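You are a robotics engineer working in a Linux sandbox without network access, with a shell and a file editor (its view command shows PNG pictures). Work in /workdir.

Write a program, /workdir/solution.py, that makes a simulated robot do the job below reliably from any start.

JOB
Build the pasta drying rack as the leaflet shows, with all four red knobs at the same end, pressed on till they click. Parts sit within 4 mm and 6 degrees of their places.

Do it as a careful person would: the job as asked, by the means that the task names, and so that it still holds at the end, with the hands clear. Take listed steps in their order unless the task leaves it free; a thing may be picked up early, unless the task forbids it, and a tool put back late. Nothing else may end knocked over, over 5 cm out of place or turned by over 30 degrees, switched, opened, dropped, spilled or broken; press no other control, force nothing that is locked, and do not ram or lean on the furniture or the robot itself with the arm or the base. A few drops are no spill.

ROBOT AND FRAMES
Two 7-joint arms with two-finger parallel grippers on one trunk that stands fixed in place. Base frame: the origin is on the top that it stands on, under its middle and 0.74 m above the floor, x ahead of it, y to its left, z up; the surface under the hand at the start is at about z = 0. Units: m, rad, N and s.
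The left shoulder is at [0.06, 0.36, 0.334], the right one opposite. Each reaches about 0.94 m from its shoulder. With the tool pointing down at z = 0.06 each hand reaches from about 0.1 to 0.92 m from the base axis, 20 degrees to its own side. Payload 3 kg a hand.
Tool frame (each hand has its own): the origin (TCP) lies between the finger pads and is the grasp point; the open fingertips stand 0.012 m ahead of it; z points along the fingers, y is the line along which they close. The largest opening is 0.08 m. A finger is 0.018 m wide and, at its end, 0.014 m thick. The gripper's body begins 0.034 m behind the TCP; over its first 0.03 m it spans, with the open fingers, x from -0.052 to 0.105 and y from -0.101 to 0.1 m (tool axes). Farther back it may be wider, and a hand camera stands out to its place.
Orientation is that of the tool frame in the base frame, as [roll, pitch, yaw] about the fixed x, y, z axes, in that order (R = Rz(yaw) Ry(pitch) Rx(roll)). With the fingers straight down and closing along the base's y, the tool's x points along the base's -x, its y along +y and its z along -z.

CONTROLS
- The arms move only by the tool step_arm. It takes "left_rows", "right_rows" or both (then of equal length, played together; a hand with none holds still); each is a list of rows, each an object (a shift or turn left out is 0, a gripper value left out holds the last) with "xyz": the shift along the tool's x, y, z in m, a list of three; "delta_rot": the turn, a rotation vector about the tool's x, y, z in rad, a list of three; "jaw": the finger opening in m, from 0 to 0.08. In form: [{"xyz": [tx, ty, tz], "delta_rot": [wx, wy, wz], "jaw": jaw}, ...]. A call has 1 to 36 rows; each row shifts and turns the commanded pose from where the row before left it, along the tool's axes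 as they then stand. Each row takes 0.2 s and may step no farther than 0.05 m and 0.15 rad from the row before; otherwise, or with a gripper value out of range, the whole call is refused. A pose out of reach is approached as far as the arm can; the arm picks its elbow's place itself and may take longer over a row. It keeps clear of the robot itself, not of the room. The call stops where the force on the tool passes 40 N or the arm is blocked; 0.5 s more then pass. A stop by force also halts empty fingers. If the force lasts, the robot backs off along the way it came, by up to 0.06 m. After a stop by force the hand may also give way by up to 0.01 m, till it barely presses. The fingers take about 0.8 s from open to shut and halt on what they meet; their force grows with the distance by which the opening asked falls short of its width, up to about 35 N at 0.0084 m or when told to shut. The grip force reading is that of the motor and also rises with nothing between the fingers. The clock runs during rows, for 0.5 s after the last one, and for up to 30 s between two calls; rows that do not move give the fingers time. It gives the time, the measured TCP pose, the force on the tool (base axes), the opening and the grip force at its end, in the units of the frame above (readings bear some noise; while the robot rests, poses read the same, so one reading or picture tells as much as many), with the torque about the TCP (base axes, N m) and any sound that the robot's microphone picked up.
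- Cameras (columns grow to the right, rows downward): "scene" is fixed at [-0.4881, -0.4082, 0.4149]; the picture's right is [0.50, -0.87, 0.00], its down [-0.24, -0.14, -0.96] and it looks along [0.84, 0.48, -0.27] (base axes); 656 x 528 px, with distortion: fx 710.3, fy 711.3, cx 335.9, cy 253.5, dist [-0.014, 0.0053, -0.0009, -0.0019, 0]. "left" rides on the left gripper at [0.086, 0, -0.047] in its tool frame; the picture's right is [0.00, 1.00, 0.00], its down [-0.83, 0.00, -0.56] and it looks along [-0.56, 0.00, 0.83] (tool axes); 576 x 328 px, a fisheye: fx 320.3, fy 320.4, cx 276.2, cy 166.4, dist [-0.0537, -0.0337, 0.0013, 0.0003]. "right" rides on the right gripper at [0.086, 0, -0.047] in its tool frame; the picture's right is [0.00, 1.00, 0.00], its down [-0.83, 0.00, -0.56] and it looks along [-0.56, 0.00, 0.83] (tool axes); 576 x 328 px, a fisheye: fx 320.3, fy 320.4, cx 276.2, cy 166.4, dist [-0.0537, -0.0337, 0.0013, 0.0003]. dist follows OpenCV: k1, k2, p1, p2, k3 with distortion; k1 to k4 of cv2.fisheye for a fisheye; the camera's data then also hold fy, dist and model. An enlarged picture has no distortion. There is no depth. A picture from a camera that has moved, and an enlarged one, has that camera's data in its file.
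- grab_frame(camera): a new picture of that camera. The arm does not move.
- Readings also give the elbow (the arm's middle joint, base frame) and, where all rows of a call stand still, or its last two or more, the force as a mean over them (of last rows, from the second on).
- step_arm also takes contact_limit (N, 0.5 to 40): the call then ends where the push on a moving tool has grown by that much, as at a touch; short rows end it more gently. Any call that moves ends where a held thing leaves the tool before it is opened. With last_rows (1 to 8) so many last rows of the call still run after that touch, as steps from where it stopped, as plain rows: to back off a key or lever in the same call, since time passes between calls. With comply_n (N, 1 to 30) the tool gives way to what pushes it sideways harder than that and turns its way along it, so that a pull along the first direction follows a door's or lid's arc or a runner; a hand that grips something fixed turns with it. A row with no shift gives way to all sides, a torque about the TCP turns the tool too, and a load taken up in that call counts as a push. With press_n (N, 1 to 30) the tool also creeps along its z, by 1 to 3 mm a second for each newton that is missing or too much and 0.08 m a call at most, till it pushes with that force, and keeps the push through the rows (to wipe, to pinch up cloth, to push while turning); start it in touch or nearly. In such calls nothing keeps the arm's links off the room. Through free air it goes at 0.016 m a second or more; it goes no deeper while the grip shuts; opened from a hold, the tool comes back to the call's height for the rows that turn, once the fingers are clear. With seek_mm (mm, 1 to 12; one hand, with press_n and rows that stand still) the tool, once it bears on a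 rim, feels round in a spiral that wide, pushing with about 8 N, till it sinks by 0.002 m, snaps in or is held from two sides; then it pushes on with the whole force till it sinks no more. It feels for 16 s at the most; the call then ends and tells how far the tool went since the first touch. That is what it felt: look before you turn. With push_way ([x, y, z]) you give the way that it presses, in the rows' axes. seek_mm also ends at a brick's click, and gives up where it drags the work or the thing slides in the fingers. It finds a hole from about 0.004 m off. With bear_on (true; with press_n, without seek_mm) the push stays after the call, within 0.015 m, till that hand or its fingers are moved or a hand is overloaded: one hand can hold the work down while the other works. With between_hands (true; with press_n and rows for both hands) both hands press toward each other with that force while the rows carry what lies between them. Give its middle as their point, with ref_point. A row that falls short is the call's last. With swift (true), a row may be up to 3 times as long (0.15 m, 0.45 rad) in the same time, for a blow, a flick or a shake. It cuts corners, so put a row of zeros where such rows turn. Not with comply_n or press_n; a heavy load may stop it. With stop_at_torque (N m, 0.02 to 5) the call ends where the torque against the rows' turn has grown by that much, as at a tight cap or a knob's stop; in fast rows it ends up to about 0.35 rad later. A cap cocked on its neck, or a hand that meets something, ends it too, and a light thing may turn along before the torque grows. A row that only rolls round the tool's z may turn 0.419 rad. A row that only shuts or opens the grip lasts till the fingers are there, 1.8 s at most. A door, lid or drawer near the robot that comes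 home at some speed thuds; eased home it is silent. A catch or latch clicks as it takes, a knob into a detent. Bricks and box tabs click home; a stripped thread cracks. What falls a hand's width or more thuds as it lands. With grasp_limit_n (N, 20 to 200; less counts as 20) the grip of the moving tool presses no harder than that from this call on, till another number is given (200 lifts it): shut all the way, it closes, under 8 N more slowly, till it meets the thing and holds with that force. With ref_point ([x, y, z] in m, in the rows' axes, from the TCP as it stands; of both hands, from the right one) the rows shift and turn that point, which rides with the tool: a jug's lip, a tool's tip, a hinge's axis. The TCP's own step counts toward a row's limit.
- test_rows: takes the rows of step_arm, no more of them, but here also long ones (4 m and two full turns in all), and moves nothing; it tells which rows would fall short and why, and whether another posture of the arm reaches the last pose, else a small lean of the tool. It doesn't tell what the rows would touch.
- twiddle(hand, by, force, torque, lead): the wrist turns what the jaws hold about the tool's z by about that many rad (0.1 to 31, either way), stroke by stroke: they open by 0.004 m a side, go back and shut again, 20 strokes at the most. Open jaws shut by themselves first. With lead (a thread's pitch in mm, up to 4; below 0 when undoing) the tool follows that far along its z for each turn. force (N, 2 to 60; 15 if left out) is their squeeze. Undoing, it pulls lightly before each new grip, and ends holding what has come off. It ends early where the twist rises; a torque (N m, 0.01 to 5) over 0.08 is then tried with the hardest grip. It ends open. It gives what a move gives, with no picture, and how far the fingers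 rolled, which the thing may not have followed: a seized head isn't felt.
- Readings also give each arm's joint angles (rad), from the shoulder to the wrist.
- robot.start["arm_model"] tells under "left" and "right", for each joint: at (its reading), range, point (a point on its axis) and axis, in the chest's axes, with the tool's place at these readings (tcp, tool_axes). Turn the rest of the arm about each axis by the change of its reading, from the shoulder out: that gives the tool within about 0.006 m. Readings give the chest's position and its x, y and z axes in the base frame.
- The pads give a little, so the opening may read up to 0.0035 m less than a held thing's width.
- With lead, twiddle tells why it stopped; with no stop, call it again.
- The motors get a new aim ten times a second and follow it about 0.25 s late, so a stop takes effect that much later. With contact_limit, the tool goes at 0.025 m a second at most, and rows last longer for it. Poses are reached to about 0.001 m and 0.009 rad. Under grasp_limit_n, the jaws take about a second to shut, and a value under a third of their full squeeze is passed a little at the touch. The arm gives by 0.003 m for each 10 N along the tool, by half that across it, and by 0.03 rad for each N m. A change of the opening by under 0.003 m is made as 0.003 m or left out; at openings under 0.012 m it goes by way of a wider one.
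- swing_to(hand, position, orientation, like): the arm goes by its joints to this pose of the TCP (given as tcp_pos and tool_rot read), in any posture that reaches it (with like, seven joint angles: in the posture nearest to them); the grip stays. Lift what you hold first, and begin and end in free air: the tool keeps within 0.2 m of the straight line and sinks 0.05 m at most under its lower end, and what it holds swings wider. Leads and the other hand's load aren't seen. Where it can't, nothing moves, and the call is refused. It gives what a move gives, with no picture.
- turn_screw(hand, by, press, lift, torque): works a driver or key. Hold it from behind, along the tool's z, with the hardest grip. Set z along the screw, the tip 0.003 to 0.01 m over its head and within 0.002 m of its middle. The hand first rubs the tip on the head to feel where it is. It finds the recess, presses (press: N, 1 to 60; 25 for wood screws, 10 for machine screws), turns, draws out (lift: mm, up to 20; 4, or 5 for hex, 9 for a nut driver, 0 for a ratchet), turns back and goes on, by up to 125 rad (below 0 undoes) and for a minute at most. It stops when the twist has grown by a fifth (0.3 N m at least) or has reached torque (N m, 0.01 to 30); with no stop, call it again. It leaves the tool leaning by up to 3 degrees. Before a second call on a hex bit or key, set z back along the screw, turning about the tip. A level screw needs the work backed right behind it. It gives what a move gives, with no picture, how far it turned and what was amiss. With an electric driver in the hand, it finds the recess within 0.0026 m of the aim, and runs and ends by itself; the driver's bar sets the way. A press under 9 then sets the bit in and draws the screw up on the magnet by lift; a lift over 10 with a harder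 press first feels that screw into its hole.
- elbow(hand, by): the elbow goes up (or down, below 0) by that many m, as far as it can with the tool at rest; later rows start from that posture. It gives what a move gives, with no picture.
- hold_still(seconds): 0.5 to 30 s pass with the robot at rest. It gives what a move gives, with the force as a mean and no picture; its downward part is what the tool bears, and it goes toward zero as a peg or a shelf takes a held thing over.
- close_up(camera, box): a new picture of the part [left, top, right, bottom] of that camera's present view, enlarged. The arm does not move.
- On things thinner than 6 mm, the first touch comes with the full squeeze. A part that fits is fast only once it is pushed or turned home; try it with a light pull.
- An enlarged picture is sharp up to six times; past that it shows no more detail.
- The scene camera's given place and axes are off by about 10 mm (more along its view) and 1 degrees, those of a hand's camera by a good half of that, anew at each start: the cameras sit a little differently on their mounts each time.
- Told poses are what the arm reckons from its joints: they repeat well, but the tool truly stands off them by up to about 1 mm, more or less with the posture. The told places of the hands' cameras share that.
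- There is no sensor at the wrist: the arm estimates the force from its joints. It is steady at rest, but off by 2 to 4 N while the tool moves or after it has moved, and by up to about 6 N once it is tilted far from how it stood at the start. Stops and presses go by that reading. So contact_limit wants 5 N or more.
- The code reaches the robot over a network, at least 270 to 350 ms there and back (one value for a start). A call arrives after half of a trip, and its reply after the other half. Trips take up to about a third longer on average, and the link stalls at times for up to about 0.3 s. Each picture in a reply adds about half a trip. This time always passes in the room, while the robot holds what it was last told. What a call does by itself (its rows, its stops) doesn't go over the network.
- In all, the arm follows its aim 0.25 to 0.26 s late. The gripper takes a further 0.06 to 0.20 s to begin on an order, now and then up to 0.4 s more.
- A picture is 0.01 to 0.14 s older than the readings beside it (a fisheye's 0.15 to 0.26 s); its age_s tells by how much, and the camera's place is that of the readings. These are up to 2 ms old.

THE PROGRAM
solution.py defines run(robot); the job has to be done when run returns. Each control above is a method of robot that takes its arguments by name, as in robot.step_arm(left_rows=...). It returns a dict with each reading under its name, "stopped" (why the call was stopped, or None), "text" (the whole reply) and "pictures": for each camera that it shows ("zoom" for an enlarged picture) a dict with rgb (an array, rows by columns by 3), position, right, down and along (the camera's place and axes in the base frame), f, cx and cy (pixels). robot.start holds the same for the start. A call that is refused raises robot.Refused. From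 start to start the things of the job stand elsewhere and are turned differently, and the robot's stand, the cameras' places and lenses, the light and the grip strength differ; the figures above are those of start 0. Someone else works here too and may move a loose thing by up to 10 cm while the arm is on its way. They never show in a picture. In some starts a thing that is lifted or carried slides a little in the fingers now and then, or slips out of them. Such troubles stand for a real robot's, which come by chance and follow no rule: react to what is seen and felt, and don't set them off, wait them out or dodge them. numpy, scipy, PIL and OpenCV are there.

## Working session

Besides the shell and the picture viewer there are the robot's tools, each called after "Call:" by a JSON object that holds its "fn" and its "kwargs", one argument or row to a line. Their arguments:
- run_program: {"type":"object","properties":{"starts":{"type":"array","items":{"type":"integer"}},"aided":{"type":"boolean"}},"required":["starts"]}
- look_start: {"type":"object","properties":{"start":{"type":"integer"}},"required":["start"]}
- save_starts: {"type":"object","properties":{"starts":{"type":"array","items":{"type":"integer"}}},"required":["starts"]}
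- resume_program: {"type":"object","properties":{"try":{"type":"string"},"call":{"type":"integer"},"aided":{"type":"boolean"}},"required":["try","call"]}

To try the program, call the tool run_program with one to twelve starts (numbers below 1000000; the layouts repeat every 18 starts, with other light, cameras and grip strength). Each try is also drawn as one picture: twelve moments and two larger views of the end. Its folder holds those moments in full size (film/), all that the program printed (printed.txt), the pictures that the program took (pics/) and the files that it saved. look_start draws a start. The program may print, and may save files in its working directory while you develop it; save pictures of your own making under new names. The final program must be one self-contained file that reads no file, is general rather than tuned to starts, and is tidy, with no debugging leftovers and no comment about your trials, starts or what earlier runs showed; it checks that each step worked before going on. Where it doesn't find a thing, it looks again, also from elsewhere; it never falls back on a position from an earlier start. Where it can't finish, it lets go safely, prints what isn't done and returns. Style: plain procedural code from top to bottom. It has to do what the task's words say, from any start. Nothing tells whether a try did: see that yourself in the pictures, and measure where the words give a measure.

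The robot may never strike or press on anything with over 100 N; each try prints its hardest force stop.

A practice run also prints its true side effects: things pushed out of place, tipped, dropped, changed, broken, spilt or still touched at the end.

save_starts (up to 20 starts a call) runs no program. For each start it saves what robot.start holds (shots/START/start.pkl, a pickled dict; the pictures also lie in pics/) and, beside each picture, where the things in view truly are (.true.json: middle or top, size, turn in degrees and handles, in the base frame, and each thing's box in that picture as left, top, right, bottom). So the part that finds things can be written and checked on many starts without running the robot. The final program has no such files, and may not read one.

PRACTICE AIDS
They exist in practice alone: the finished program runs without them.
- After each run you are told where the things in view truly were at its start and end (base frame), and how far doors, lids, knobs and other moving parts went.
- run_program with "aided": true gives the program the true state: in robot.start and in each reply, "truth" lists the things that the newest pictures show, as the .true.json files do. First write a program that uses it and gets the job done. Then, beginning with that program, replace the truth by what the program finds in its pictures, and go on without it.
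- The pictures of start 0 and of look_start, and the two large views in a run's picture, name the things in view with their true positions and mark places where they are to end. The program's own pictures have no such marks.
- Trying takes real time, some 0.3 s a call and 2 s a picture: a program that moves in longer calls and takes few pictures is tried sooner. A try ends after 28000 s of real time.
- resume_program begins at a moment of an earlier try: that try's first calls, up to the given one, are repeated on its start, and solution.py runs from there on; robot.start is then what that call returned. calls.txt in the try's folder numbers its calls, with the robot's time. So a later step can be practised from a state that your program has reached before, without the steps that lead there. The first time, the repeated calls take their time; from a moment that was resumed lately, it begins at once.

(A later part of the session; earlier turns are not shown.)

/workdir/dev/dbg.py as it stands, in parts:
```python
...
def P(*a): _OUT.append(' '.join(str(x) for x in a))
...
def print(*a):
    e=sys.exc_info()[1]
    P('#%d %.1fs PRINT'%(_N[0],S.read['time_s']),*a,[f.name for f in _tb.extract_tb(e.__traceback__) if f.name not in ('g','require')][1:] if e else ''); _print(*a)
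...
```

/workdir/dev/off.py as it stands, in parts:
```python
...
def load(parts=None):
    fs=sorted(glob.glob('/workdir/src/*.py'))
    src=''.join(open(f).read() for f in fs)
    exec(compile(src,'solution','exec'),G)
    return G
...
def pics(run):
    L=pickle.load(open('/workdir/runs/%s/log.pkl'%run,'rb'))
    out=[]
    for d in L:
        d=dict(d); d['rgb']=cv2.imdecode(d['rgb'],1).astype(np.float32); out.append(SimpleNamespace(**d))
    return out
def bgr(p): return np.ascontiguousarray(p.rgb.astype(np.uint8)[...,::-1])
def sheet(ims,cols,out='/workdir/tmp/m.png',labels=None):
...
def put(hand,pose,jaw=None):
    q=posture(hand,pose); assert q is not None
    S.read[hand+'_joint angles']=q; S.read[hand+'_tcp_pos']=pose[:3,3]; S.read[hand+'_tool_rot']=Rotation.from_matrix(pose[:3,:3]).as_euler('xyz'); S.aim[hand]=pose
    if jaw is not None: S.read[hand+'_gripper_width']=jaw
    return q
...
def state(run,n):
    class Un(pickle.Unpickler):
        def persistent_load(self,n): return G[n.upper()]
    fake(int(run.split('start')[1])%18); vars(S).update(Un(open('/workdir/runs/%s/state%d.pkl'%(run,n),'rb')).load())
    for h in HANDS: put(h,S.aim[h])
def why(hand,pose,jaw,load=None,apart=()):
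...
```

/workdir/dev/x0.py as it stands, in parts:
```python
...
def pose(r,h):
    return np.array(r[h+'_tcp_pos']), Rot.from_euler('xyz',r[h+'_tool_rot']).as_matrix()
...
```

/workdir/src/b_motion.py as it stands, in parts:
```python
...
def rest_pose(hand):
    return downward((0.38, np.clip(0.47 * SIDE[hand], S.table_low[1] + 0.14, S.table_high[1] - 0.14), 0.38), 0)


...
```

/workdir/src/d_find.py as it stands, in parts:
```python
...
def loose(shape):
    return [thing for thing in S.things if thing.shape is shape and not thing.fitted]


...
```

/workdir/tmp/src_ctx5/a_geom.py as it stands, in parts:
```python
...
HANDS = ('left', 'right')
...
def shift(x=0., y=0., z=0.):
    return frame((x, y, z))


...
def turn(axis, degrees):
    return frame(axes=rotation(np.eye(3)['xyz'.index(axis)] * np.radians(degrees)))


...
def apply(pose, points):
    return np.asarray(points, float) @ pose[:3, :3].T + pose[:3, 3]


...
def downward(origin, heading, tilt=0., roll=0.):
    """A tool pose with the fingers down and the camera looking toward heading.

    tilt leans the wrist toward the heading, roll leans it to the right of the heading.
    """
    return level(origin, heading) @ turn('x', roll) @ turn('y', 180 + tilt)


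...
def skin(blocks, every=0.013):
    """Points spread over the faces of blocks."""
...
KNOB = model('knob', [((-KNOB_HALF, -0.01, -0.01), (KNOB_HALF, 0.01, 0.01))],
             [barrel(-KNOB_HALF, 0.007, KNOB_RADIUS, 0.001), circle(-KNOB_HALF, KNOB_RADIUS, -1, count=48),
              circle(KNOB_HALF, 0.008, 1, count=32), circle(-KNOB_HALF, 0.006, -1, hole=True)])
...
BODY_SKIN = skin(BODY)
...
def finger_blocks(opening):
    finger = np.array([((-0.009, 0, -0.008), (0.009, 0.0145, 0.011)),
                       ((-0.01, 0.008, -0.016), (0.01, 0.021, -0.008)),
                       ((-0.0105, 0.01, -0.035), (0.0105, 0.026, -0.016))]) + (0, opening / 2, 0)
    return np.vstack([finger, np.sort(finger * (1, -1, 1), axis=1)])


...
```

```bash
cd /workdir && ./t 027_start44 true_up 60 330; grep -n "stopped\|force" runs/027_start46/trace.txt | cut -c1-300 | head
```

```text
== 027_start44
#640 1259.8s > true_up []
 inspect 131 b[371.1,137.5,31.5]0.63 u[-85.9,0.3]0.73 u[90.8,0.5]0.81 r[-95.0,-65.7]0.77 r[-95.6,-21.9]0.75 r[-97.5,21.6]0.76 r[-98.2,66.4]0.78 k[110.3,-66.4]0.83 k[109.7,-21.0]0.77 k[107.8,23.2]0.81 k[106.8,67.6]0.85
 #647 1273.7s stands_true -> False
 locate upright [132] T[370.6,46.3,158.5][0.3,-0.0,-90.0] d [0.5 -0.9 0.1 -0.1 -0. -1.4] q 0.92
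 inspect 134 b[370.9,137.0,31.8]0.70 u[-89.1,-0.1]0.82 u[90.3,-0.3]0.84 r[-95.4,-65.9]0.85 r[-95.4,-22.1]0.78 r[-97.3,21.5]0.82 r[-95.3,66.1]0.72 k[109.1,-67.2]0.86 k[109.2,-22.1]0.84 k[107.5,22.0]0.84 k[106.5,66.4]0.85
 #662 1306.1s stands_true -> False
#662 1306.1s PRINT Setback: the rack does not stand true. ['true_up']
#664 1312.5s > find_rack []
 inspect 138 b[497.9,106.2,31.6]0.27
#676 1341.3s PRINT Setback: the base is not where it was. ['find_rack','inspect','inspect','refit']
#678 1344.2s > find_rack []
 inspect 142 b[370.9,136.7,31.8]0.75 u[-89.6,0.1]0.72 u[90.0,-0.3]0.70 r[-95.9,-66.1]0.72 r[-95.9,-22.0]0.77 r[-97.6,21.4]0.74 r[-98.3,66.0]0.71 k[109.1,-66.9]0.96 k[109.0,-21.9]0.84 k[107.3,22.2]0.83 k[106.5,66.6]0.82
#690 1372.7s > true_up []
 inspect 144 b[370.9,137.0,31.8]0.77 u[-89.5,0.1]0.75 u[90.1,-0.4]0.71 r[-95.8,-66.0]0.72 r[-95.7,-22.0]0.78 r[-88.6,21.5]0.74 r[-113.4,65.9]0.68 k[109.2,-66.9]0.93 k[109.1,-21.8]0.86 k[107.3,22.3]0.82 k[106.5,66.7]0.80
 #696 1389.8s stands_true -> False
 locate upright [145] T[370.2,45.9,159.3][0.2,-0.0,-90.1] d [1. -0.3 0.1 -0. -0. -0.9] q 0.92
 inspect 147 b[370.8,137.0,31.6]0.69 u[-90.0,-0.2]0.75 u[90.1,0.1]0.70 r[-96.2,-65.9]0.73 r[-96.2,-22.2]0.78 r[-88.5,21.3]0.76 r[-112.8,65.5]0.67 k[108.5,-66.3]0.90 k[108.2,-21.3]0.84 k[107.4,22.8]0.82 k[106.7,67.1]0.77
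 #711 1421.4s stands_true -> False
#711 1421.4s PRINT Setback: the rack does not stand true. ['true_up']
#713 1427.7s > find_rack []
 inspect 151 b[371.0,137.0,31.7]0.83 u[-89.9,0.1]0.81 u[90.5,0.4]0.86 r[-95.9,-65.9]0.75 r[-95.9,-22.2]0.69 r[-97.0,21.4]0.81 r[-97.6,66.0]0.80 k[108.6,-66.3]0.79 k[108.6,-21.1]0.79 k[107.3,22.8]0.85 k[107.0,67.2]0.88
#725 1457.9s > true_up []
 inspect 153 b[370.8,137.1,31.8]0.86 u[-89.9,0.2]0.82 u[90.5,0.4]0.84 r[-96.0,-65.9]0.79 r[-96.0,-22.2]0.71 r[-97.0,21.5]0.82 r[-97.6,66.1]0.78 k[108.7,-66.3]0.82 k[108.6,-21.2]0.82 k[107.6,22.8]0.80 k[106.9,67.1]0.86
 #731 1475.1s stands_true -> False
 locate upright [154] T[370.6,45.9,159.2][0.2,0.1,-90.0] d [0.6 -0.4 0.1 0.1 -0. -0.7] q 0.92
 inspect 156 b[370.8,137.1,31.7]0.87 u[-89.8,0.2]0.82 u[90.4,0.5]0.85 r[-95.8,-65.8]0.76 r[-95.8,-22.1]0.73 r[-96.8,21.6]0.82 r[-97.3,66.2]0.80 k[108.8,-66.2]0.84 k[108.8,-21.0]0.78 k[108.1,23.1]0.77 k[107.0,67.3]0.86
 #746 1506.8s stands_true -> False
#746 1506.8s PRINT Setback: the rack does not stand true. ['true_up']
#748 1513.1s > find_rack []
 inspect 160 b[371.4,137.5,30.8]0.71 u[-89.8,0.7]0.78 u[91.3,0.6]0.81 r[-95.9,-65.7]0.81 r[-95.9,-21.6]0.78 r[-96.8,22.0]0.76 r[-87.2,66.7]0.69 k[109.6,-66.1]0.81 k[109.6,-20.9]0.84 k[109.0,23.5]0.77 k[107.3,67.6]0.79
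#760 1543.1s > true_up []
 inspect 162 b[370.8,135.5,31.9]0.54 u[-91.8,1.2]0.73 u[89.7,1.9]0.77 r[-98.1,-65.2]0.78 r[-98.1,-20.9]0.75 r[-99.1,22.9]0.71 r[-99.7,67.3]0.71 k[108.2,-64.9]0.80 k[108.3,-19.2]0.81 k[107.6,25.1]0.75 k[104.5,68.8]0.75
 #766 1560.0s stands_true -> False
 locate upright [163] T[370.4,46.1,156.4][0.3,-0.1,-90.0] d [-0.3 -2.2 0.1 -0.2 -0. -0.5] q 0.91
 inspect 165 b[370.8,137.1,31.8]0.70 u[-90.1,0.6]0.78 u[91.0,0.3]0.85 r[-96.2,-65.7]0.80 r[-96.2,-21.8]0.81 r[-96.2,21.7]0.83 r[-96.3,66.4]0.74 k[108.6,-66.2]0.80 k[108.6,-21.3]0.83 k[108.7,22.9]0.80 k[108.2,67.2]0.76
 #781 1591.8s stands_true -> False
#781 1591.8s PRINT Setback: the rack does not stand true. ['true_up']
#783 1598.0s > find_rack []
 inspect 169 b[370.7,137.0,31.6]0.69 u[-90.0,0.4]0.69 u[91.2,0.4]0.78 r[-96.3,-65.7]0.86 r[-96.3,-21.7]0.79 r[-96.4,21.7]0.76 r[-96.7,66.5]0.75 k[108.9,-66.1]0.81 k[108.9,-21.1]0.79 k[108.8,23.0]0.80 k[108.2,67.3]0.82
#795 1625.9s > true_up []
 inspect 171 b[370.9,136.8,31.6]0.68 u[-90.1,0.3]0.69 u[91.1,0.3]0.78 r[-96.3,-65.8]0.82 r[-96.3,-21.9]0.76 r[-93.1,21.6]0.74 r[-96.7,66.4]0.78 k[108.8,-66.2]0.79 k[108.7,-21.1]0.79 k[108.7,23.0]0.80 k[108.0,67.2]0.85
 #801 1642.0s stands_true -> False
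 locate upright [172] T[370.8,45.2,159.1][0.2,0.2,-90.0] d [0.6 -0.4 0.1 0. -0.1 0. ] q 0.91
 inspect 174 b[370.8,136.9,31.6]0.68 u[-89.5,0.4]0.69 u[90.6,0.2]0.78 r[-96.5,-65.7]0.83 r[-96.5,-21.8]0.78 r[-96.7,21.7]0.80 r[-96.9,66.5]0.79 k[108.7,-66.3]0.86 k[108.6,-21.3]0.80 k[108.5,22.8]0.78 k[107.9,67.1]0.83
 #816 1673.4s stands_true -> False
#816 1673.4s PRINT Setback: the rack does not stand true. ['true_up']
#818 1678.9s > find_rack []
 inspect 178 b[371.0,136.7,31.8]0.76 u[-89.6,0.1]0.73 u[90.2,0.0]0.70 r[-96.5,-66.1]0.73 r[-96.5,-22.2]0.79 r[-87.8,21.5]0.75 r[-112.3,65.9]0.68 k[108.4,-66.4]0.92 k[108.2,-21.4]0.86 k[108.1,22.7]0.84 k[107.7,67.1]0.75
#830 1707.6s > true_up []
 inspect 180 b[370.9,136.7,31.8]0.75 u[-89.5,0.0]0.75 u[90.1,0.0]0.70 r[-96.4,-66.1]0.74 r[-96.5,-22.2]0.78 r[-87.9,21.5]0.75 r[-112.3,65.8]0.65 k[108.4,-66.5]0.88 k[108.2,-21.4]0.84 k[108.1,22.7]0.83 k[107.7,67.0]0.82
 #836 1724.2s stands_true -> True
#836 1724.2s PRINT The rack is built. 
real 2356 cpu 242 pics 181
35:     #110 227.4s step_arm ['stopped in row 1 (right hand): the force on the tool passed its limit at 40 N'] r F[-3.7  0.1  1.9] M[-0.09, -0.41, -0.21] p[358.6, 85.3, 164.3] w34.1
```

```bash
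cd /workdir && sed -n 26,42p runs/027_start46/trace.txt | cut -c1-300; sed -n 104,116p runs/027_start46/calls.txt; cat runs/027_start46/printed.txt | tail -5; python3 - <<'X'
import pickle,numpy as np
for s in (36,40,43,44,45,46):
    L=pickle.load(open('/workdir/runs/027_start%d/log.pkl'%s,'rb'))
    T=L[-1]['truth']; b=[t for t in T if 'rack base' in t['name']][0]
    a=np.radians(b['yaw']%180-180); R=np.array([[np.cos(a),np.sin(a)],[-np.sin(a),np.cos(a)]])
    f=lambda t:1e3*R@(np.array(t['centre'][:2])-b['centre'][:2])
    print(s,*[(n[-4:],[int(round(x)) for y,x in sorted((f(t)[1],f(t)[0]) for t in T if t['name']==n)]) for n in ('rack upright','drying rod','rod knob','flour tray')])
X
```

```text
#88 187.2s > examine [right,uprightT[271.6, -278.6, 159.6][-0.0, 0.1, 91.0]]
     locate upright [30, 31] T[271.5, -278.6, 159.9][0.0, -0.3, 91.0] d [-0.   0.1 -0.1  0.3 -0.7 -0.2] q 0.93
  #92 195.5s examine  -> uprightT[271.5, -278.6, 159.9][0.0, -0.3, 91.0]
#92 195.5s > pick [right,uprightT[271.5, -278.6, 159.9][0.0, -0.3, 91.0],[T[0.0, 0.0, 4.0][180.0, -30.0, 90.0],0.012,0.034,T[0.0, 0.0, 0.0][0.0, 0.0, 0.0]]]
     locate upright [32] T[271.4, -278.8, 160.0][0.0, -0.3, 90.9] d [-0.2  0.1  0.1 -0.2 -0.  -0.8] q 0.99
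  #99 208.4s pick  -> None
     locate base [33, 34] T[359.5, 175.9, 32.0][0.1, 0.0, -89.8] d [ 0.3 -0.2 -0.2  0.4  0.1 -0.6] q 0.86
     best upright [33, 34] T[360.0, 85.6, 206.5][-0.0, 0.1, -89.7] d [-0.3  0.4 -0.2 -0.6 -1.7  3.6] q 0.86
     steer True [0.7, -0.1, 0.3]  [-3.9  0.6 -0.9]
     #110 227.4s step_arm ['stopped in row 1 (right hand): the force on the tool passed its limit at 40 N'] r F[-3.7  0.1  1.9] M[-0.09, -0.41, -0.21] p[358.6, 85.3, 164.3] w34.1
     locate upright [35] T[359.1, 85.5, 160.0][0.3, 0.2, -89.8] d [-0.   0.  -0.   0.5  0.4  0.3] q 0.95
  #112 229.2s fit_upright  -> None
CHECKPOINT 112
#112 229.2s > fit_tray []
#113 233.7s > examine [right,trayT[353.2, -50.3, 0.2][-0.0, -0.0, 59.0]]
     locate tray [36, 37] T[353.4, -47.9, 9.2][0.0, 0.0, 58.8] d [-0.   0.   0.1  0.1  0.4 -0.7] q 0.90
  #118 242.6s examine  -> trayT[353.4, -47.9, 9.2][0.0, 0.0, 58.8]
104 218.4 s close_up
105 220.3 s step_arm
106 221.8 s step_arm
107 223.0 s step_arm
108 224.4 s step_arm
109 226.4 s step_arm
110 227.4 s step_arm
111 229.2 s step_arm
112 229.5 s close_up
113 233.7 s swing_to
114 237.1 s swing_to
115 238.3 s step_arm
116 238.6 s close_up
The rack is built.
36 ('ight', [90, -89]) (' rod', [-1, -3, -1, -1]) ('knob', [108, 106, 108, 108]) ('tray', [1])
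40 ('ight', [90, -89]) (' rod', [0, -2, -1, -1]) ('knob', [109, 108, 108, 108]) ('tray', [0])
43 ('ight', [-89, 89]) (' rod', [-2, -1, -3, -2]) ('knob', [107, 108, 107, 108]) ('tray', [1])
44 ('ight', [89, -90]) (' rod', [-2, -2, -2, -2]) ('knob', [107, 107, 107, 107]) ('tray', [0])
45 ('ight', [-91, 89]) (' rod', [-1, -3, -3, -2]) ('knob', [108, 106, 106, 107]) ('tray', [0])
46 ('ight', [-90, 90]) (' rod', [-1, -2, -2, -2]) ('knob', [108, 107, 107, 107]) ('tray', [1])
```

```bash
cd /workdir && ./t 027_start39 "fit_knob \[0.022" 22 220; ./t 027_start42 "fit_knob \[-0.022" 30 220
```

```text
== 027_start39
#581 1146.5s > fit_knob [0.022]
 inspect 124 b[370.5,40.9,32.2]0.71 u[-85.4,-0.2]0.71 u[89.5,-0.6]0.81 r[-97.0,-67.1]0.76 r[-96.4,-23.0]0.86 r[-102.9,20.8]0.84 r[-96.4,65.7]0.80 k[106.9,-67.3]0.85 k[107.5,-23.0
 locate knob [125,126] T[217.2,-219.3,20.6][-0.0,0.1,-88.7] d [-0. 0.3 0.3 0. -2.2 -11.1] q 0.90
#593 1179.2s > pick [left,knobT[217.2,-219.3,20.6][-0.0,0.1,-88.7],[T[0.0,0.0,6.0][-180.0,0.0,-90.0],0.02,0.029,T[0.0,0
 locate knob [127] T[216.2,-219.8,20.5][-0.0,0.1,-88.7] d [0.5 -1. -0. -0. -0. -0.4] q 0.91
#601 1194.1s > put_down [left,T[181.7,41.5,11.2][0.0,0.1,-90.3]]
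 locate knob [128,129] T[182.7,42.2,10.7][0.0,0.1,-90.6] d [-0.1 0. -0.3 0. 0.2 -0.1] q 0.96
#612 1215.7s > pick [right,knobT[182.7,42.2,10.7][0.0,0.1,-90.6],[T[2.0,0.0,8.0][180.0,0.0,-0.0],0.022,0.0265,T[0.0,0.0
 locate knob [130] T[182.2,42.3,10.7][0.0,0.1,-90.5] d [-0.1 -0.5 0. 0. 0.1 1.7] q 0.98
 #622 1231.6s swing_to ['heard: thud','stopped (right hand): the held thing left the tool'] r F[1.2 0.5 -0.3] M[-0.1,0.04,0.01] p[270.2,0.7,195.9] w0.0
 #622 1231.6s swing [right,[630.9,-271.3,-0.0,2637.4,5.6,772.6,-941.5]] -> False
 #622 1231.6s travel [right,T[391.7,-117.0,167.6][180.0,0.3,-90.1]] -> False
#622 1231.6s PRINT Setback: the knob slipped out of the fingers. ['fit_knob','slip_knob_on','carry','check_grip']
#624 1233.6s > find_rack []
 inspect 134 b[370.4,40.8,32.2]0.69 u[-85.5,-0.1]0.71 u[89.7,-0.2]0.83 r[-97.1,-67.3]0.80 r[-96.6,-22.8]0.83 r[-102.9,21.1]0.76 r[-96.4,65.9]0.91 k[106.9,-67.1]0.86 k[107.5,-22.8
#636 1263.2s > fit_knob [0.022]
 inspect 136 b[370.7,40.9,32.4]0.69 u[-85.5,-0.1]0.70 u[89.8,-0.2]0.84 r[-97.1,-67.3]0.85 r[-96.6,-22.9]0.79 r[-102.8,21.6]0.77 r[-96.4,65.7]0.86 k[107.0,-67.2]0.84 k[107.6,-22.7
#642 1279.9s > survey [knob]
 locate knob [141,142] T[295.2,24.2,11.7][0.0,0.1,-96.8] d [-0.1 -0. -0.3 0. 0.9 -0.1] q 0.84
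#660 1321.9s PRINT Setback: the knob lies where it cannot be taken. ['fit_knob','slip_knob_on','fetch','rehandle']
#662 1353.9s > find_rack []
== 027_start42
#452 930.6s > fit_knob [-0.022]
 inspect 105 b[370.9,114.2,32.3]0.67 u[-89.2,-1.0]0.83 u[89.2,-0.1]0.84 r[-95.4,-67.7]0.81 r[-106.0,-23.8]0.85 r[-103.4,20.0]0.93 r[-95.6,64.2]0.88 k[108.1,-66.3]0.85
 locate knob [106,107] T[312.6,-173.3,21.0][-0.0,0.1,-78.2] d [0. -0.1 0.2 0. 0.3 -0.9] q 0.99
#463 956.8s > pick [right,knobT[312.6,-173.3,21.0][-0.0,0.1,-78.2],[T[2.0,0.0,8.0][180.0,0.0,-0.0],0.022,0.0265,T[0.0,
 locate knob [108] T[313.5,-171.7,21.1][-0.0,0.1,-78.2] d [-1.3 1.2 0.1 -0. -0. 0.3] q 0.30
#466 961.5s PRINT Setback: the knob has been moved. ['fit_knob','slip_knob_on','fetch','pick','take_hold','close_on']
#468 964.2s > find_rack []
 inspect 112 b[371.0,114.4,32.4]0.69 u[-89.6,-0.6]0.74 u[89.4,-0.0]0.79 r[-95.8,-67.3]0.86 r[-106.1,-23.7]0.90 r[-103.6,20.2]0.90 r[-95.7,64.2]0.89 k[108.1,-66.3]0.84
#480 993.1s > fit_knob [-0.022]
 inspect 114 b[371.0,114.2,32.2]0.66 u[-89.5,-0.7]0.74 u[89.3,-0.1]0.80 r[-95.7,-67.4]0.87 r[-106.0,-23.7]0.90 r[-103.6,20.1]0.91 r[-95.7,64.2]0.90 k[108.0,-66.4]0.87
#488 1016.5s > survey [knob]
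 locate knob [120,121] T[326.7,-223.3,20.6][0.0,-0.0,-67.5] d [-0. 0. 0.3 0. -2.2 1.1] q 0.89
#503 1049.5s > pick [left,knobT[326.7,-223.3,20.6][0.0,-0.0,-67.5],[T[0.0,0.0,6.0][-180.0,0.0,-90.0],0.02,0.029,T[0.0,0
 locate knob [122] T[326.3,-224.0,20.7][0.0,-0.1,-67.6] d [0.5 -0.6 0. -0. -0. -1.5] q 0.99
 #508 1058.9s step_arm ["stopped in row 5 (left hand): the force on the tool changed by as much as was asked; the commanded pose now lies on the row's line,as far along as the tool got"] l F[0.6 -0.1 -0.3] M[-0.05,0.01,-
 #508 1058.9s move [left,T[326.3,-224.0,26.7][-179.9,0.0,-157.6]] -> False
#508 1058.9s PRINT Setback: the fingers met something over the knob. ['fit_knob','slip_knob_on','fetch','rehandle','pick','take_hold','close_on']
#510 1062.3s > find_rack []
 inspect 126 b[371.0,114.1,32.3]0.77 u[-89.4,-0.6]0.73 u[89.4,-0.1]0.75 r[-108.6,-67.5]0.75 r[-105.8,-23.8]0.81 r[-103.4,20.1]0.84 r[-95.7,64.6]0.81 k[108.4,-66.2]0.91
#521 1090.5s > fit_knob [-0.022]
 inspect 128 b[371.0,114.2,32.3]0.76 u[-89.4,-0.7]0.74 u[89.3,-0.1]0.74 r[-87.4,-67.4]0.72 r[-105.8,-23.8]0.83 r[-103.4,19.9]0.84 r[-95.7,64.5]0.81 k[108.4,-66.2]0.93
 locate knob [129,130] T[326.5,-223.2,21.0][0.0,0.0,-67.6] d [-0. 0. 0. 0. -1.8 -1.7] q 0.86
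#532 1122.9s > pick [left,knobT[326.5,-223.2,21.0][0.0,0.0,-67.6],[T[0.0,0.0,6.0][-180.0,0.0,-90.0],0.02,0.029,T[0.0,0.
 locate knob [131] T[326.3,-224.0,21.0][-0.0,0.0,-67.6] d [0.7 -0.5 -0. -0. 0. -1.2] q 0.94
 #537 1131.9s step_arm ["stopped in row 5 (left hand): the force on the tool changed by as much as was asked; the commanded pose now lies on the row's line,as far along as the tool got"] l F[1.1 0. -0.2] M[-0.16,0.2,0.02
 #537 1131.9s move [left,T[326.3,-224.0,27.0][180.0,-0.0,-157.6]] -> False
#537 1131.9s PRINT Setback: the fingers met something over the knob. ['fit_knob','slip_knob_on','fetch','rehandle','pick','take_hold','close_on']
#539 1135.2s > find_rack []
 inspect 135 b[370.9,114.2,32.2]0.85 u[-89.5,-0.9]0.77 u[89.2,-0.1]0.84 r[-95.5,-67.6]0.76 r[-106.0,-23.9]0.80 r[-103.5,19.9]0.91 r[-95.5,64.2]0.83 k[108.1,-66.4]0.83
```

```bash
cd /workdir && grep -n "#508\|#537" runs/027_start42/trace.txt | head -4 | cut -c150-400; cat > tmp/v.py <<'X'
import sys; sys.path.insert(0,'dev')
from off import *
ims=[];lab=[]
size=int(sys.argv[2])
for a in sys.argv[3:]:
    if 'start' in a: P=pics(a)
    else: ims.append(cv2.resize(bgr(P[int(a)]),(size,size),interpolation=cv2.INTER_AREA)); lab.append(a)
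sheet(ims,int(sys.argv[1]),labels=lab)
X
python3 tmp/v.py 3 520 027_start42 120 121 122 027_start39 141 142 140
```

```text
the row's line, as far along as the tool got"] l F[ 0.6 -0.1 -0.3] M[-0.05, 0.01, -0.06] p[326.8, -224.7, 42.6] w29.0

e_on']
the row's line, as far along as the tool got"] l F[ 1.1  0.  -0.2] M[-0.16, 0.2, 0.02] p[326.8, -225.0, 42.5] w29.0
```

View /workdir/tmp/m.png

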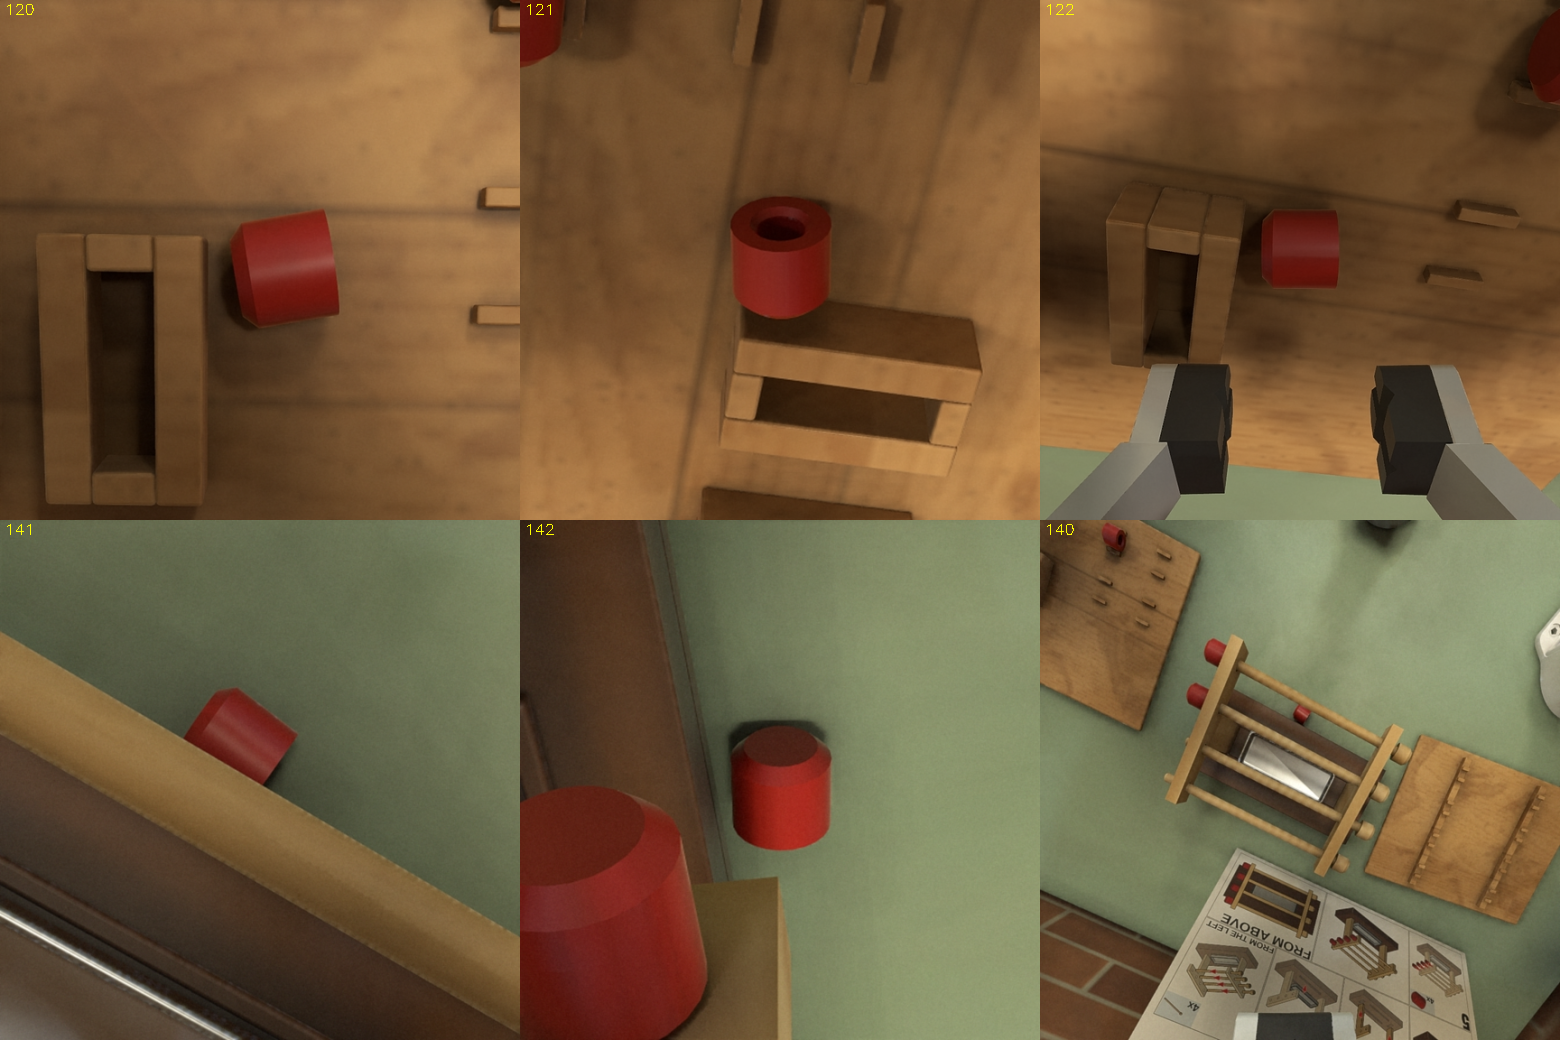

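```bash
cd /workdir && ls runs/027_start39 runs/027_start42 | grep state | tr '\n' ' '; cat > tmp/k39.py <<'X'
import sys; sys.path.insert(0,'dev')
from off import *
state('027_start39',581)
k=loose(KNOB)[0]; k.pose=T((295.2,24.2,11),(0,0,-96.8))
for h in HANDS: put(h,rest_pose(h),.03)
for h in HANDS:
  for head in (90,-90):
    for r in range(-70,71,10):
        g=turn('x',r)@downward((0,0,.006),head); p=k.pose@g
        if p[0,2]<=0: continue
        print(h,head,r,why(h,p,.029,None,[k]),'| up',why(h,shift(z=.05)@p,.029,None,[k]),'| back',why(h,p@shift(z=-.05),.029,None,[k]), round(1e3*apply(p,skin(finger_blocks(.029),1))[:,2].min(),1), round(1e3*apply(p,BODY_SKIN)[:,2].min()))
X
python3 tmp/k39.py | sed 's/, ([0-9, ]*))/)/g'
```

```text
state0.pkl state111.pkl state149.pkl state217.pkl state282.pkl state32.pkl state348.pkl state433.pkl state505.pkl state581.pkl state60.pkl state86.pkl state0.pkl state110.pkl state136.pkl state206.pkl state274.pkl state32.pkl state341.pkl state405.pkl state452.pkl state60.pkl state85.pkl left 90 0 {'to_things': (-48.9, [17, 925]), 'to_bounds': (6.0, [853, 5])} | up {'to_things': (-9.8, [17, 925])} | back {'to_things': (-9.8, [17, 925])} 6.0 52
left 90 10 {'to_things': (-23.8, [17, 925]), 'to_bounds': (4.5, [883, 5])} | up {'to_things': (-5.9, [12, 112])} | back {'to_things': (-5.7, [12, 113])} 4.5 45
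left 90 20 no posture | up no posture | back no posture 3.2 25
left 90 30 no posture | up no posture | back no posture 2.2 4
left 90 40 no posture | up no posture | back no posture 1.4 -16
left 90 50 no posture | up no posture | back no posture 0.9 -35
left 90 60 no posture | up no posture | back no posture 0.7 -53
left 90 70 no posture | up no posture | back no posture 0.8 -70
left -90 10 {'to_things': (-23.8, [17, 925]), 'to_bounds': (4.5, [849, 5])} | up {'to_things': (-5.9, [12, 251])} | back {'to_things': (-5.7, [12, 252])} 4.5 48
left -90 20 {'to_things': (-3.2, [12, 924]), 'to_bounds': (3.2, [849, 5])} | up {'to_things': (-4.8, [12, 253])} | back {'to_things': (-0.5, [17, 512])} 3.2 40
left -90 30 {'to_things': (2.1, [11, 883]), 'to_bounds': (2.2, [849, 5])} | up {'to_things': (-3.5, [17, 508])} | back {'to_things': (-3.7, [17, 443])} 2.2 28
left -90 40 {'to_things': (2.3, [11, 883]), 'to_bounds': (1.4, [849, 5])} | up {'to_things': (-4.4, [17, 517])} | back {'to_things': (-0.5, [17, 481])} 1.4 16
left -90 50 {'to_things': (2.7, [11, 883]), 'to_bounds': (0.9, [849, 5])} | up {'to_things': (-2.7, [17, 453])} | back {'to_things': (12.8, [17, 469]), 'to_mast': (14.2, [929])} 0.9 3
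left -90 60 {'to_things': (3.5, [11, 883]), 'to_bounds': (-9.0, [385, 5])} | up {'to_things': (3.4, [17, 457])} | back {'to_mast': (-0.7, [929]), 'to_bounds': (16.0, [373, 5])} 0.7 -9
left -90 70 {'to_things': (4.6, [11, 883]), 'to_mast': (9.4, [929]), 'to_bounds': (-20.8, [385, 5])} | up {'to_things': (19.3, [17, 457]), 'to_mast': (9.4, [929])} | back {'to_mast': (-2.6, [929]), 'to_bounds': (-3.7, [373, 5])} 0.8 -21
right 90 0 {'to_things': (-48.9, [17, 925]), 'to_bounds': (6.0, [883, 5])} | up {'to_things': (-9.8, [17, 925])} | back {'to_things': (-9.8, [17, 925])} 6.0 52
right 90 10 {'to_things': (-23.8, [17, 925]), 'to_bounds': (4.5, [853, 5])} | up {'to_things': (-5.9, [12, 112])} | back {'to_things': (-5.7, [12, 113])} 4.5 45
right 90 20 {'to_things': (-2.1, [14, 919]), 'to_bounds': (3.2, [853, 5])} | up no posture | back no posture 3.2 25
right 90 30 no posture | up no posture | back no posture 2.2 4
right 90 40 no posture | up no posture | back no posture 1.4 -16
right 90 50 no posture | up no posture | back no posture 0.9 -35
right 90 60 no posture | up no posture | back no posture 0.7 -53
right 90 70 no posture | up no posture | back no posture 0.8 -70
right -90 10 {'to_things': (-23.8, [17, 925]), 'to_bounds': (4.5, [879, 5])} | up {'to_things': (-5.9, [12, 251])} | back {'to_things': (-5.7, [12, 252])} 4.5 48
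right -90 20 {'to_things': (-4.4, [14, 919]), 'to_bounds': (3.2, [849, 5])} | up {'to_things': (-4.8, [12, 253])} | back {'to_things': (-0.5, [17, 512])} 3.2 40
right -90 30 {'to_things': (2.1, [11, 883]), 'to_bounds': (2.2, [879, 5])} | up {'to_things': (-3.5, [17, 508])} | back {'to_things': (-3.7, [17, 443])} 2.2 28
right -90 40 {'to_things': (2.3, [11, 883]), 'to_bounds': (1.4, [849, 5])} | up {'to_things': (-4.4, [17, 517])} | back {'to_things': (-0.5, [17, 481])} 1.4 16
right -90 50 {'to_things': (2.7, [11, 883]), 'to_bounds': (0.9, [849, 5])} | up {'to_things': (-2.7, [17, 453])} | back {'to_things': (12.8, [17, 469]), 'to_mast': (14.2, [929])} 0.9 3
right -90 60 {'to_things': (3.5, [11, 883]), 'to_bounds': (-9.0, [385, 5])} | up {'to_things': (3.4, [17, 457])} | back {'to_mast': (-0.7, [929]), 'to_bounds': (16.0, [385, 5])} 0.7 -9
right -90 70 {'to_things': (4.6, [11, 883]), 'to_mast': (9.4, [929]), 'to_bounds': (-20.8, [385, 5])} | up {'to_things': (19.3, [17, 457]), 'to_mast': (9.4, [929])} | back {'to_mast': (-2.6, [929]), 'to_bounds': (-3.7, [385, 5])} 0.8 -21
```

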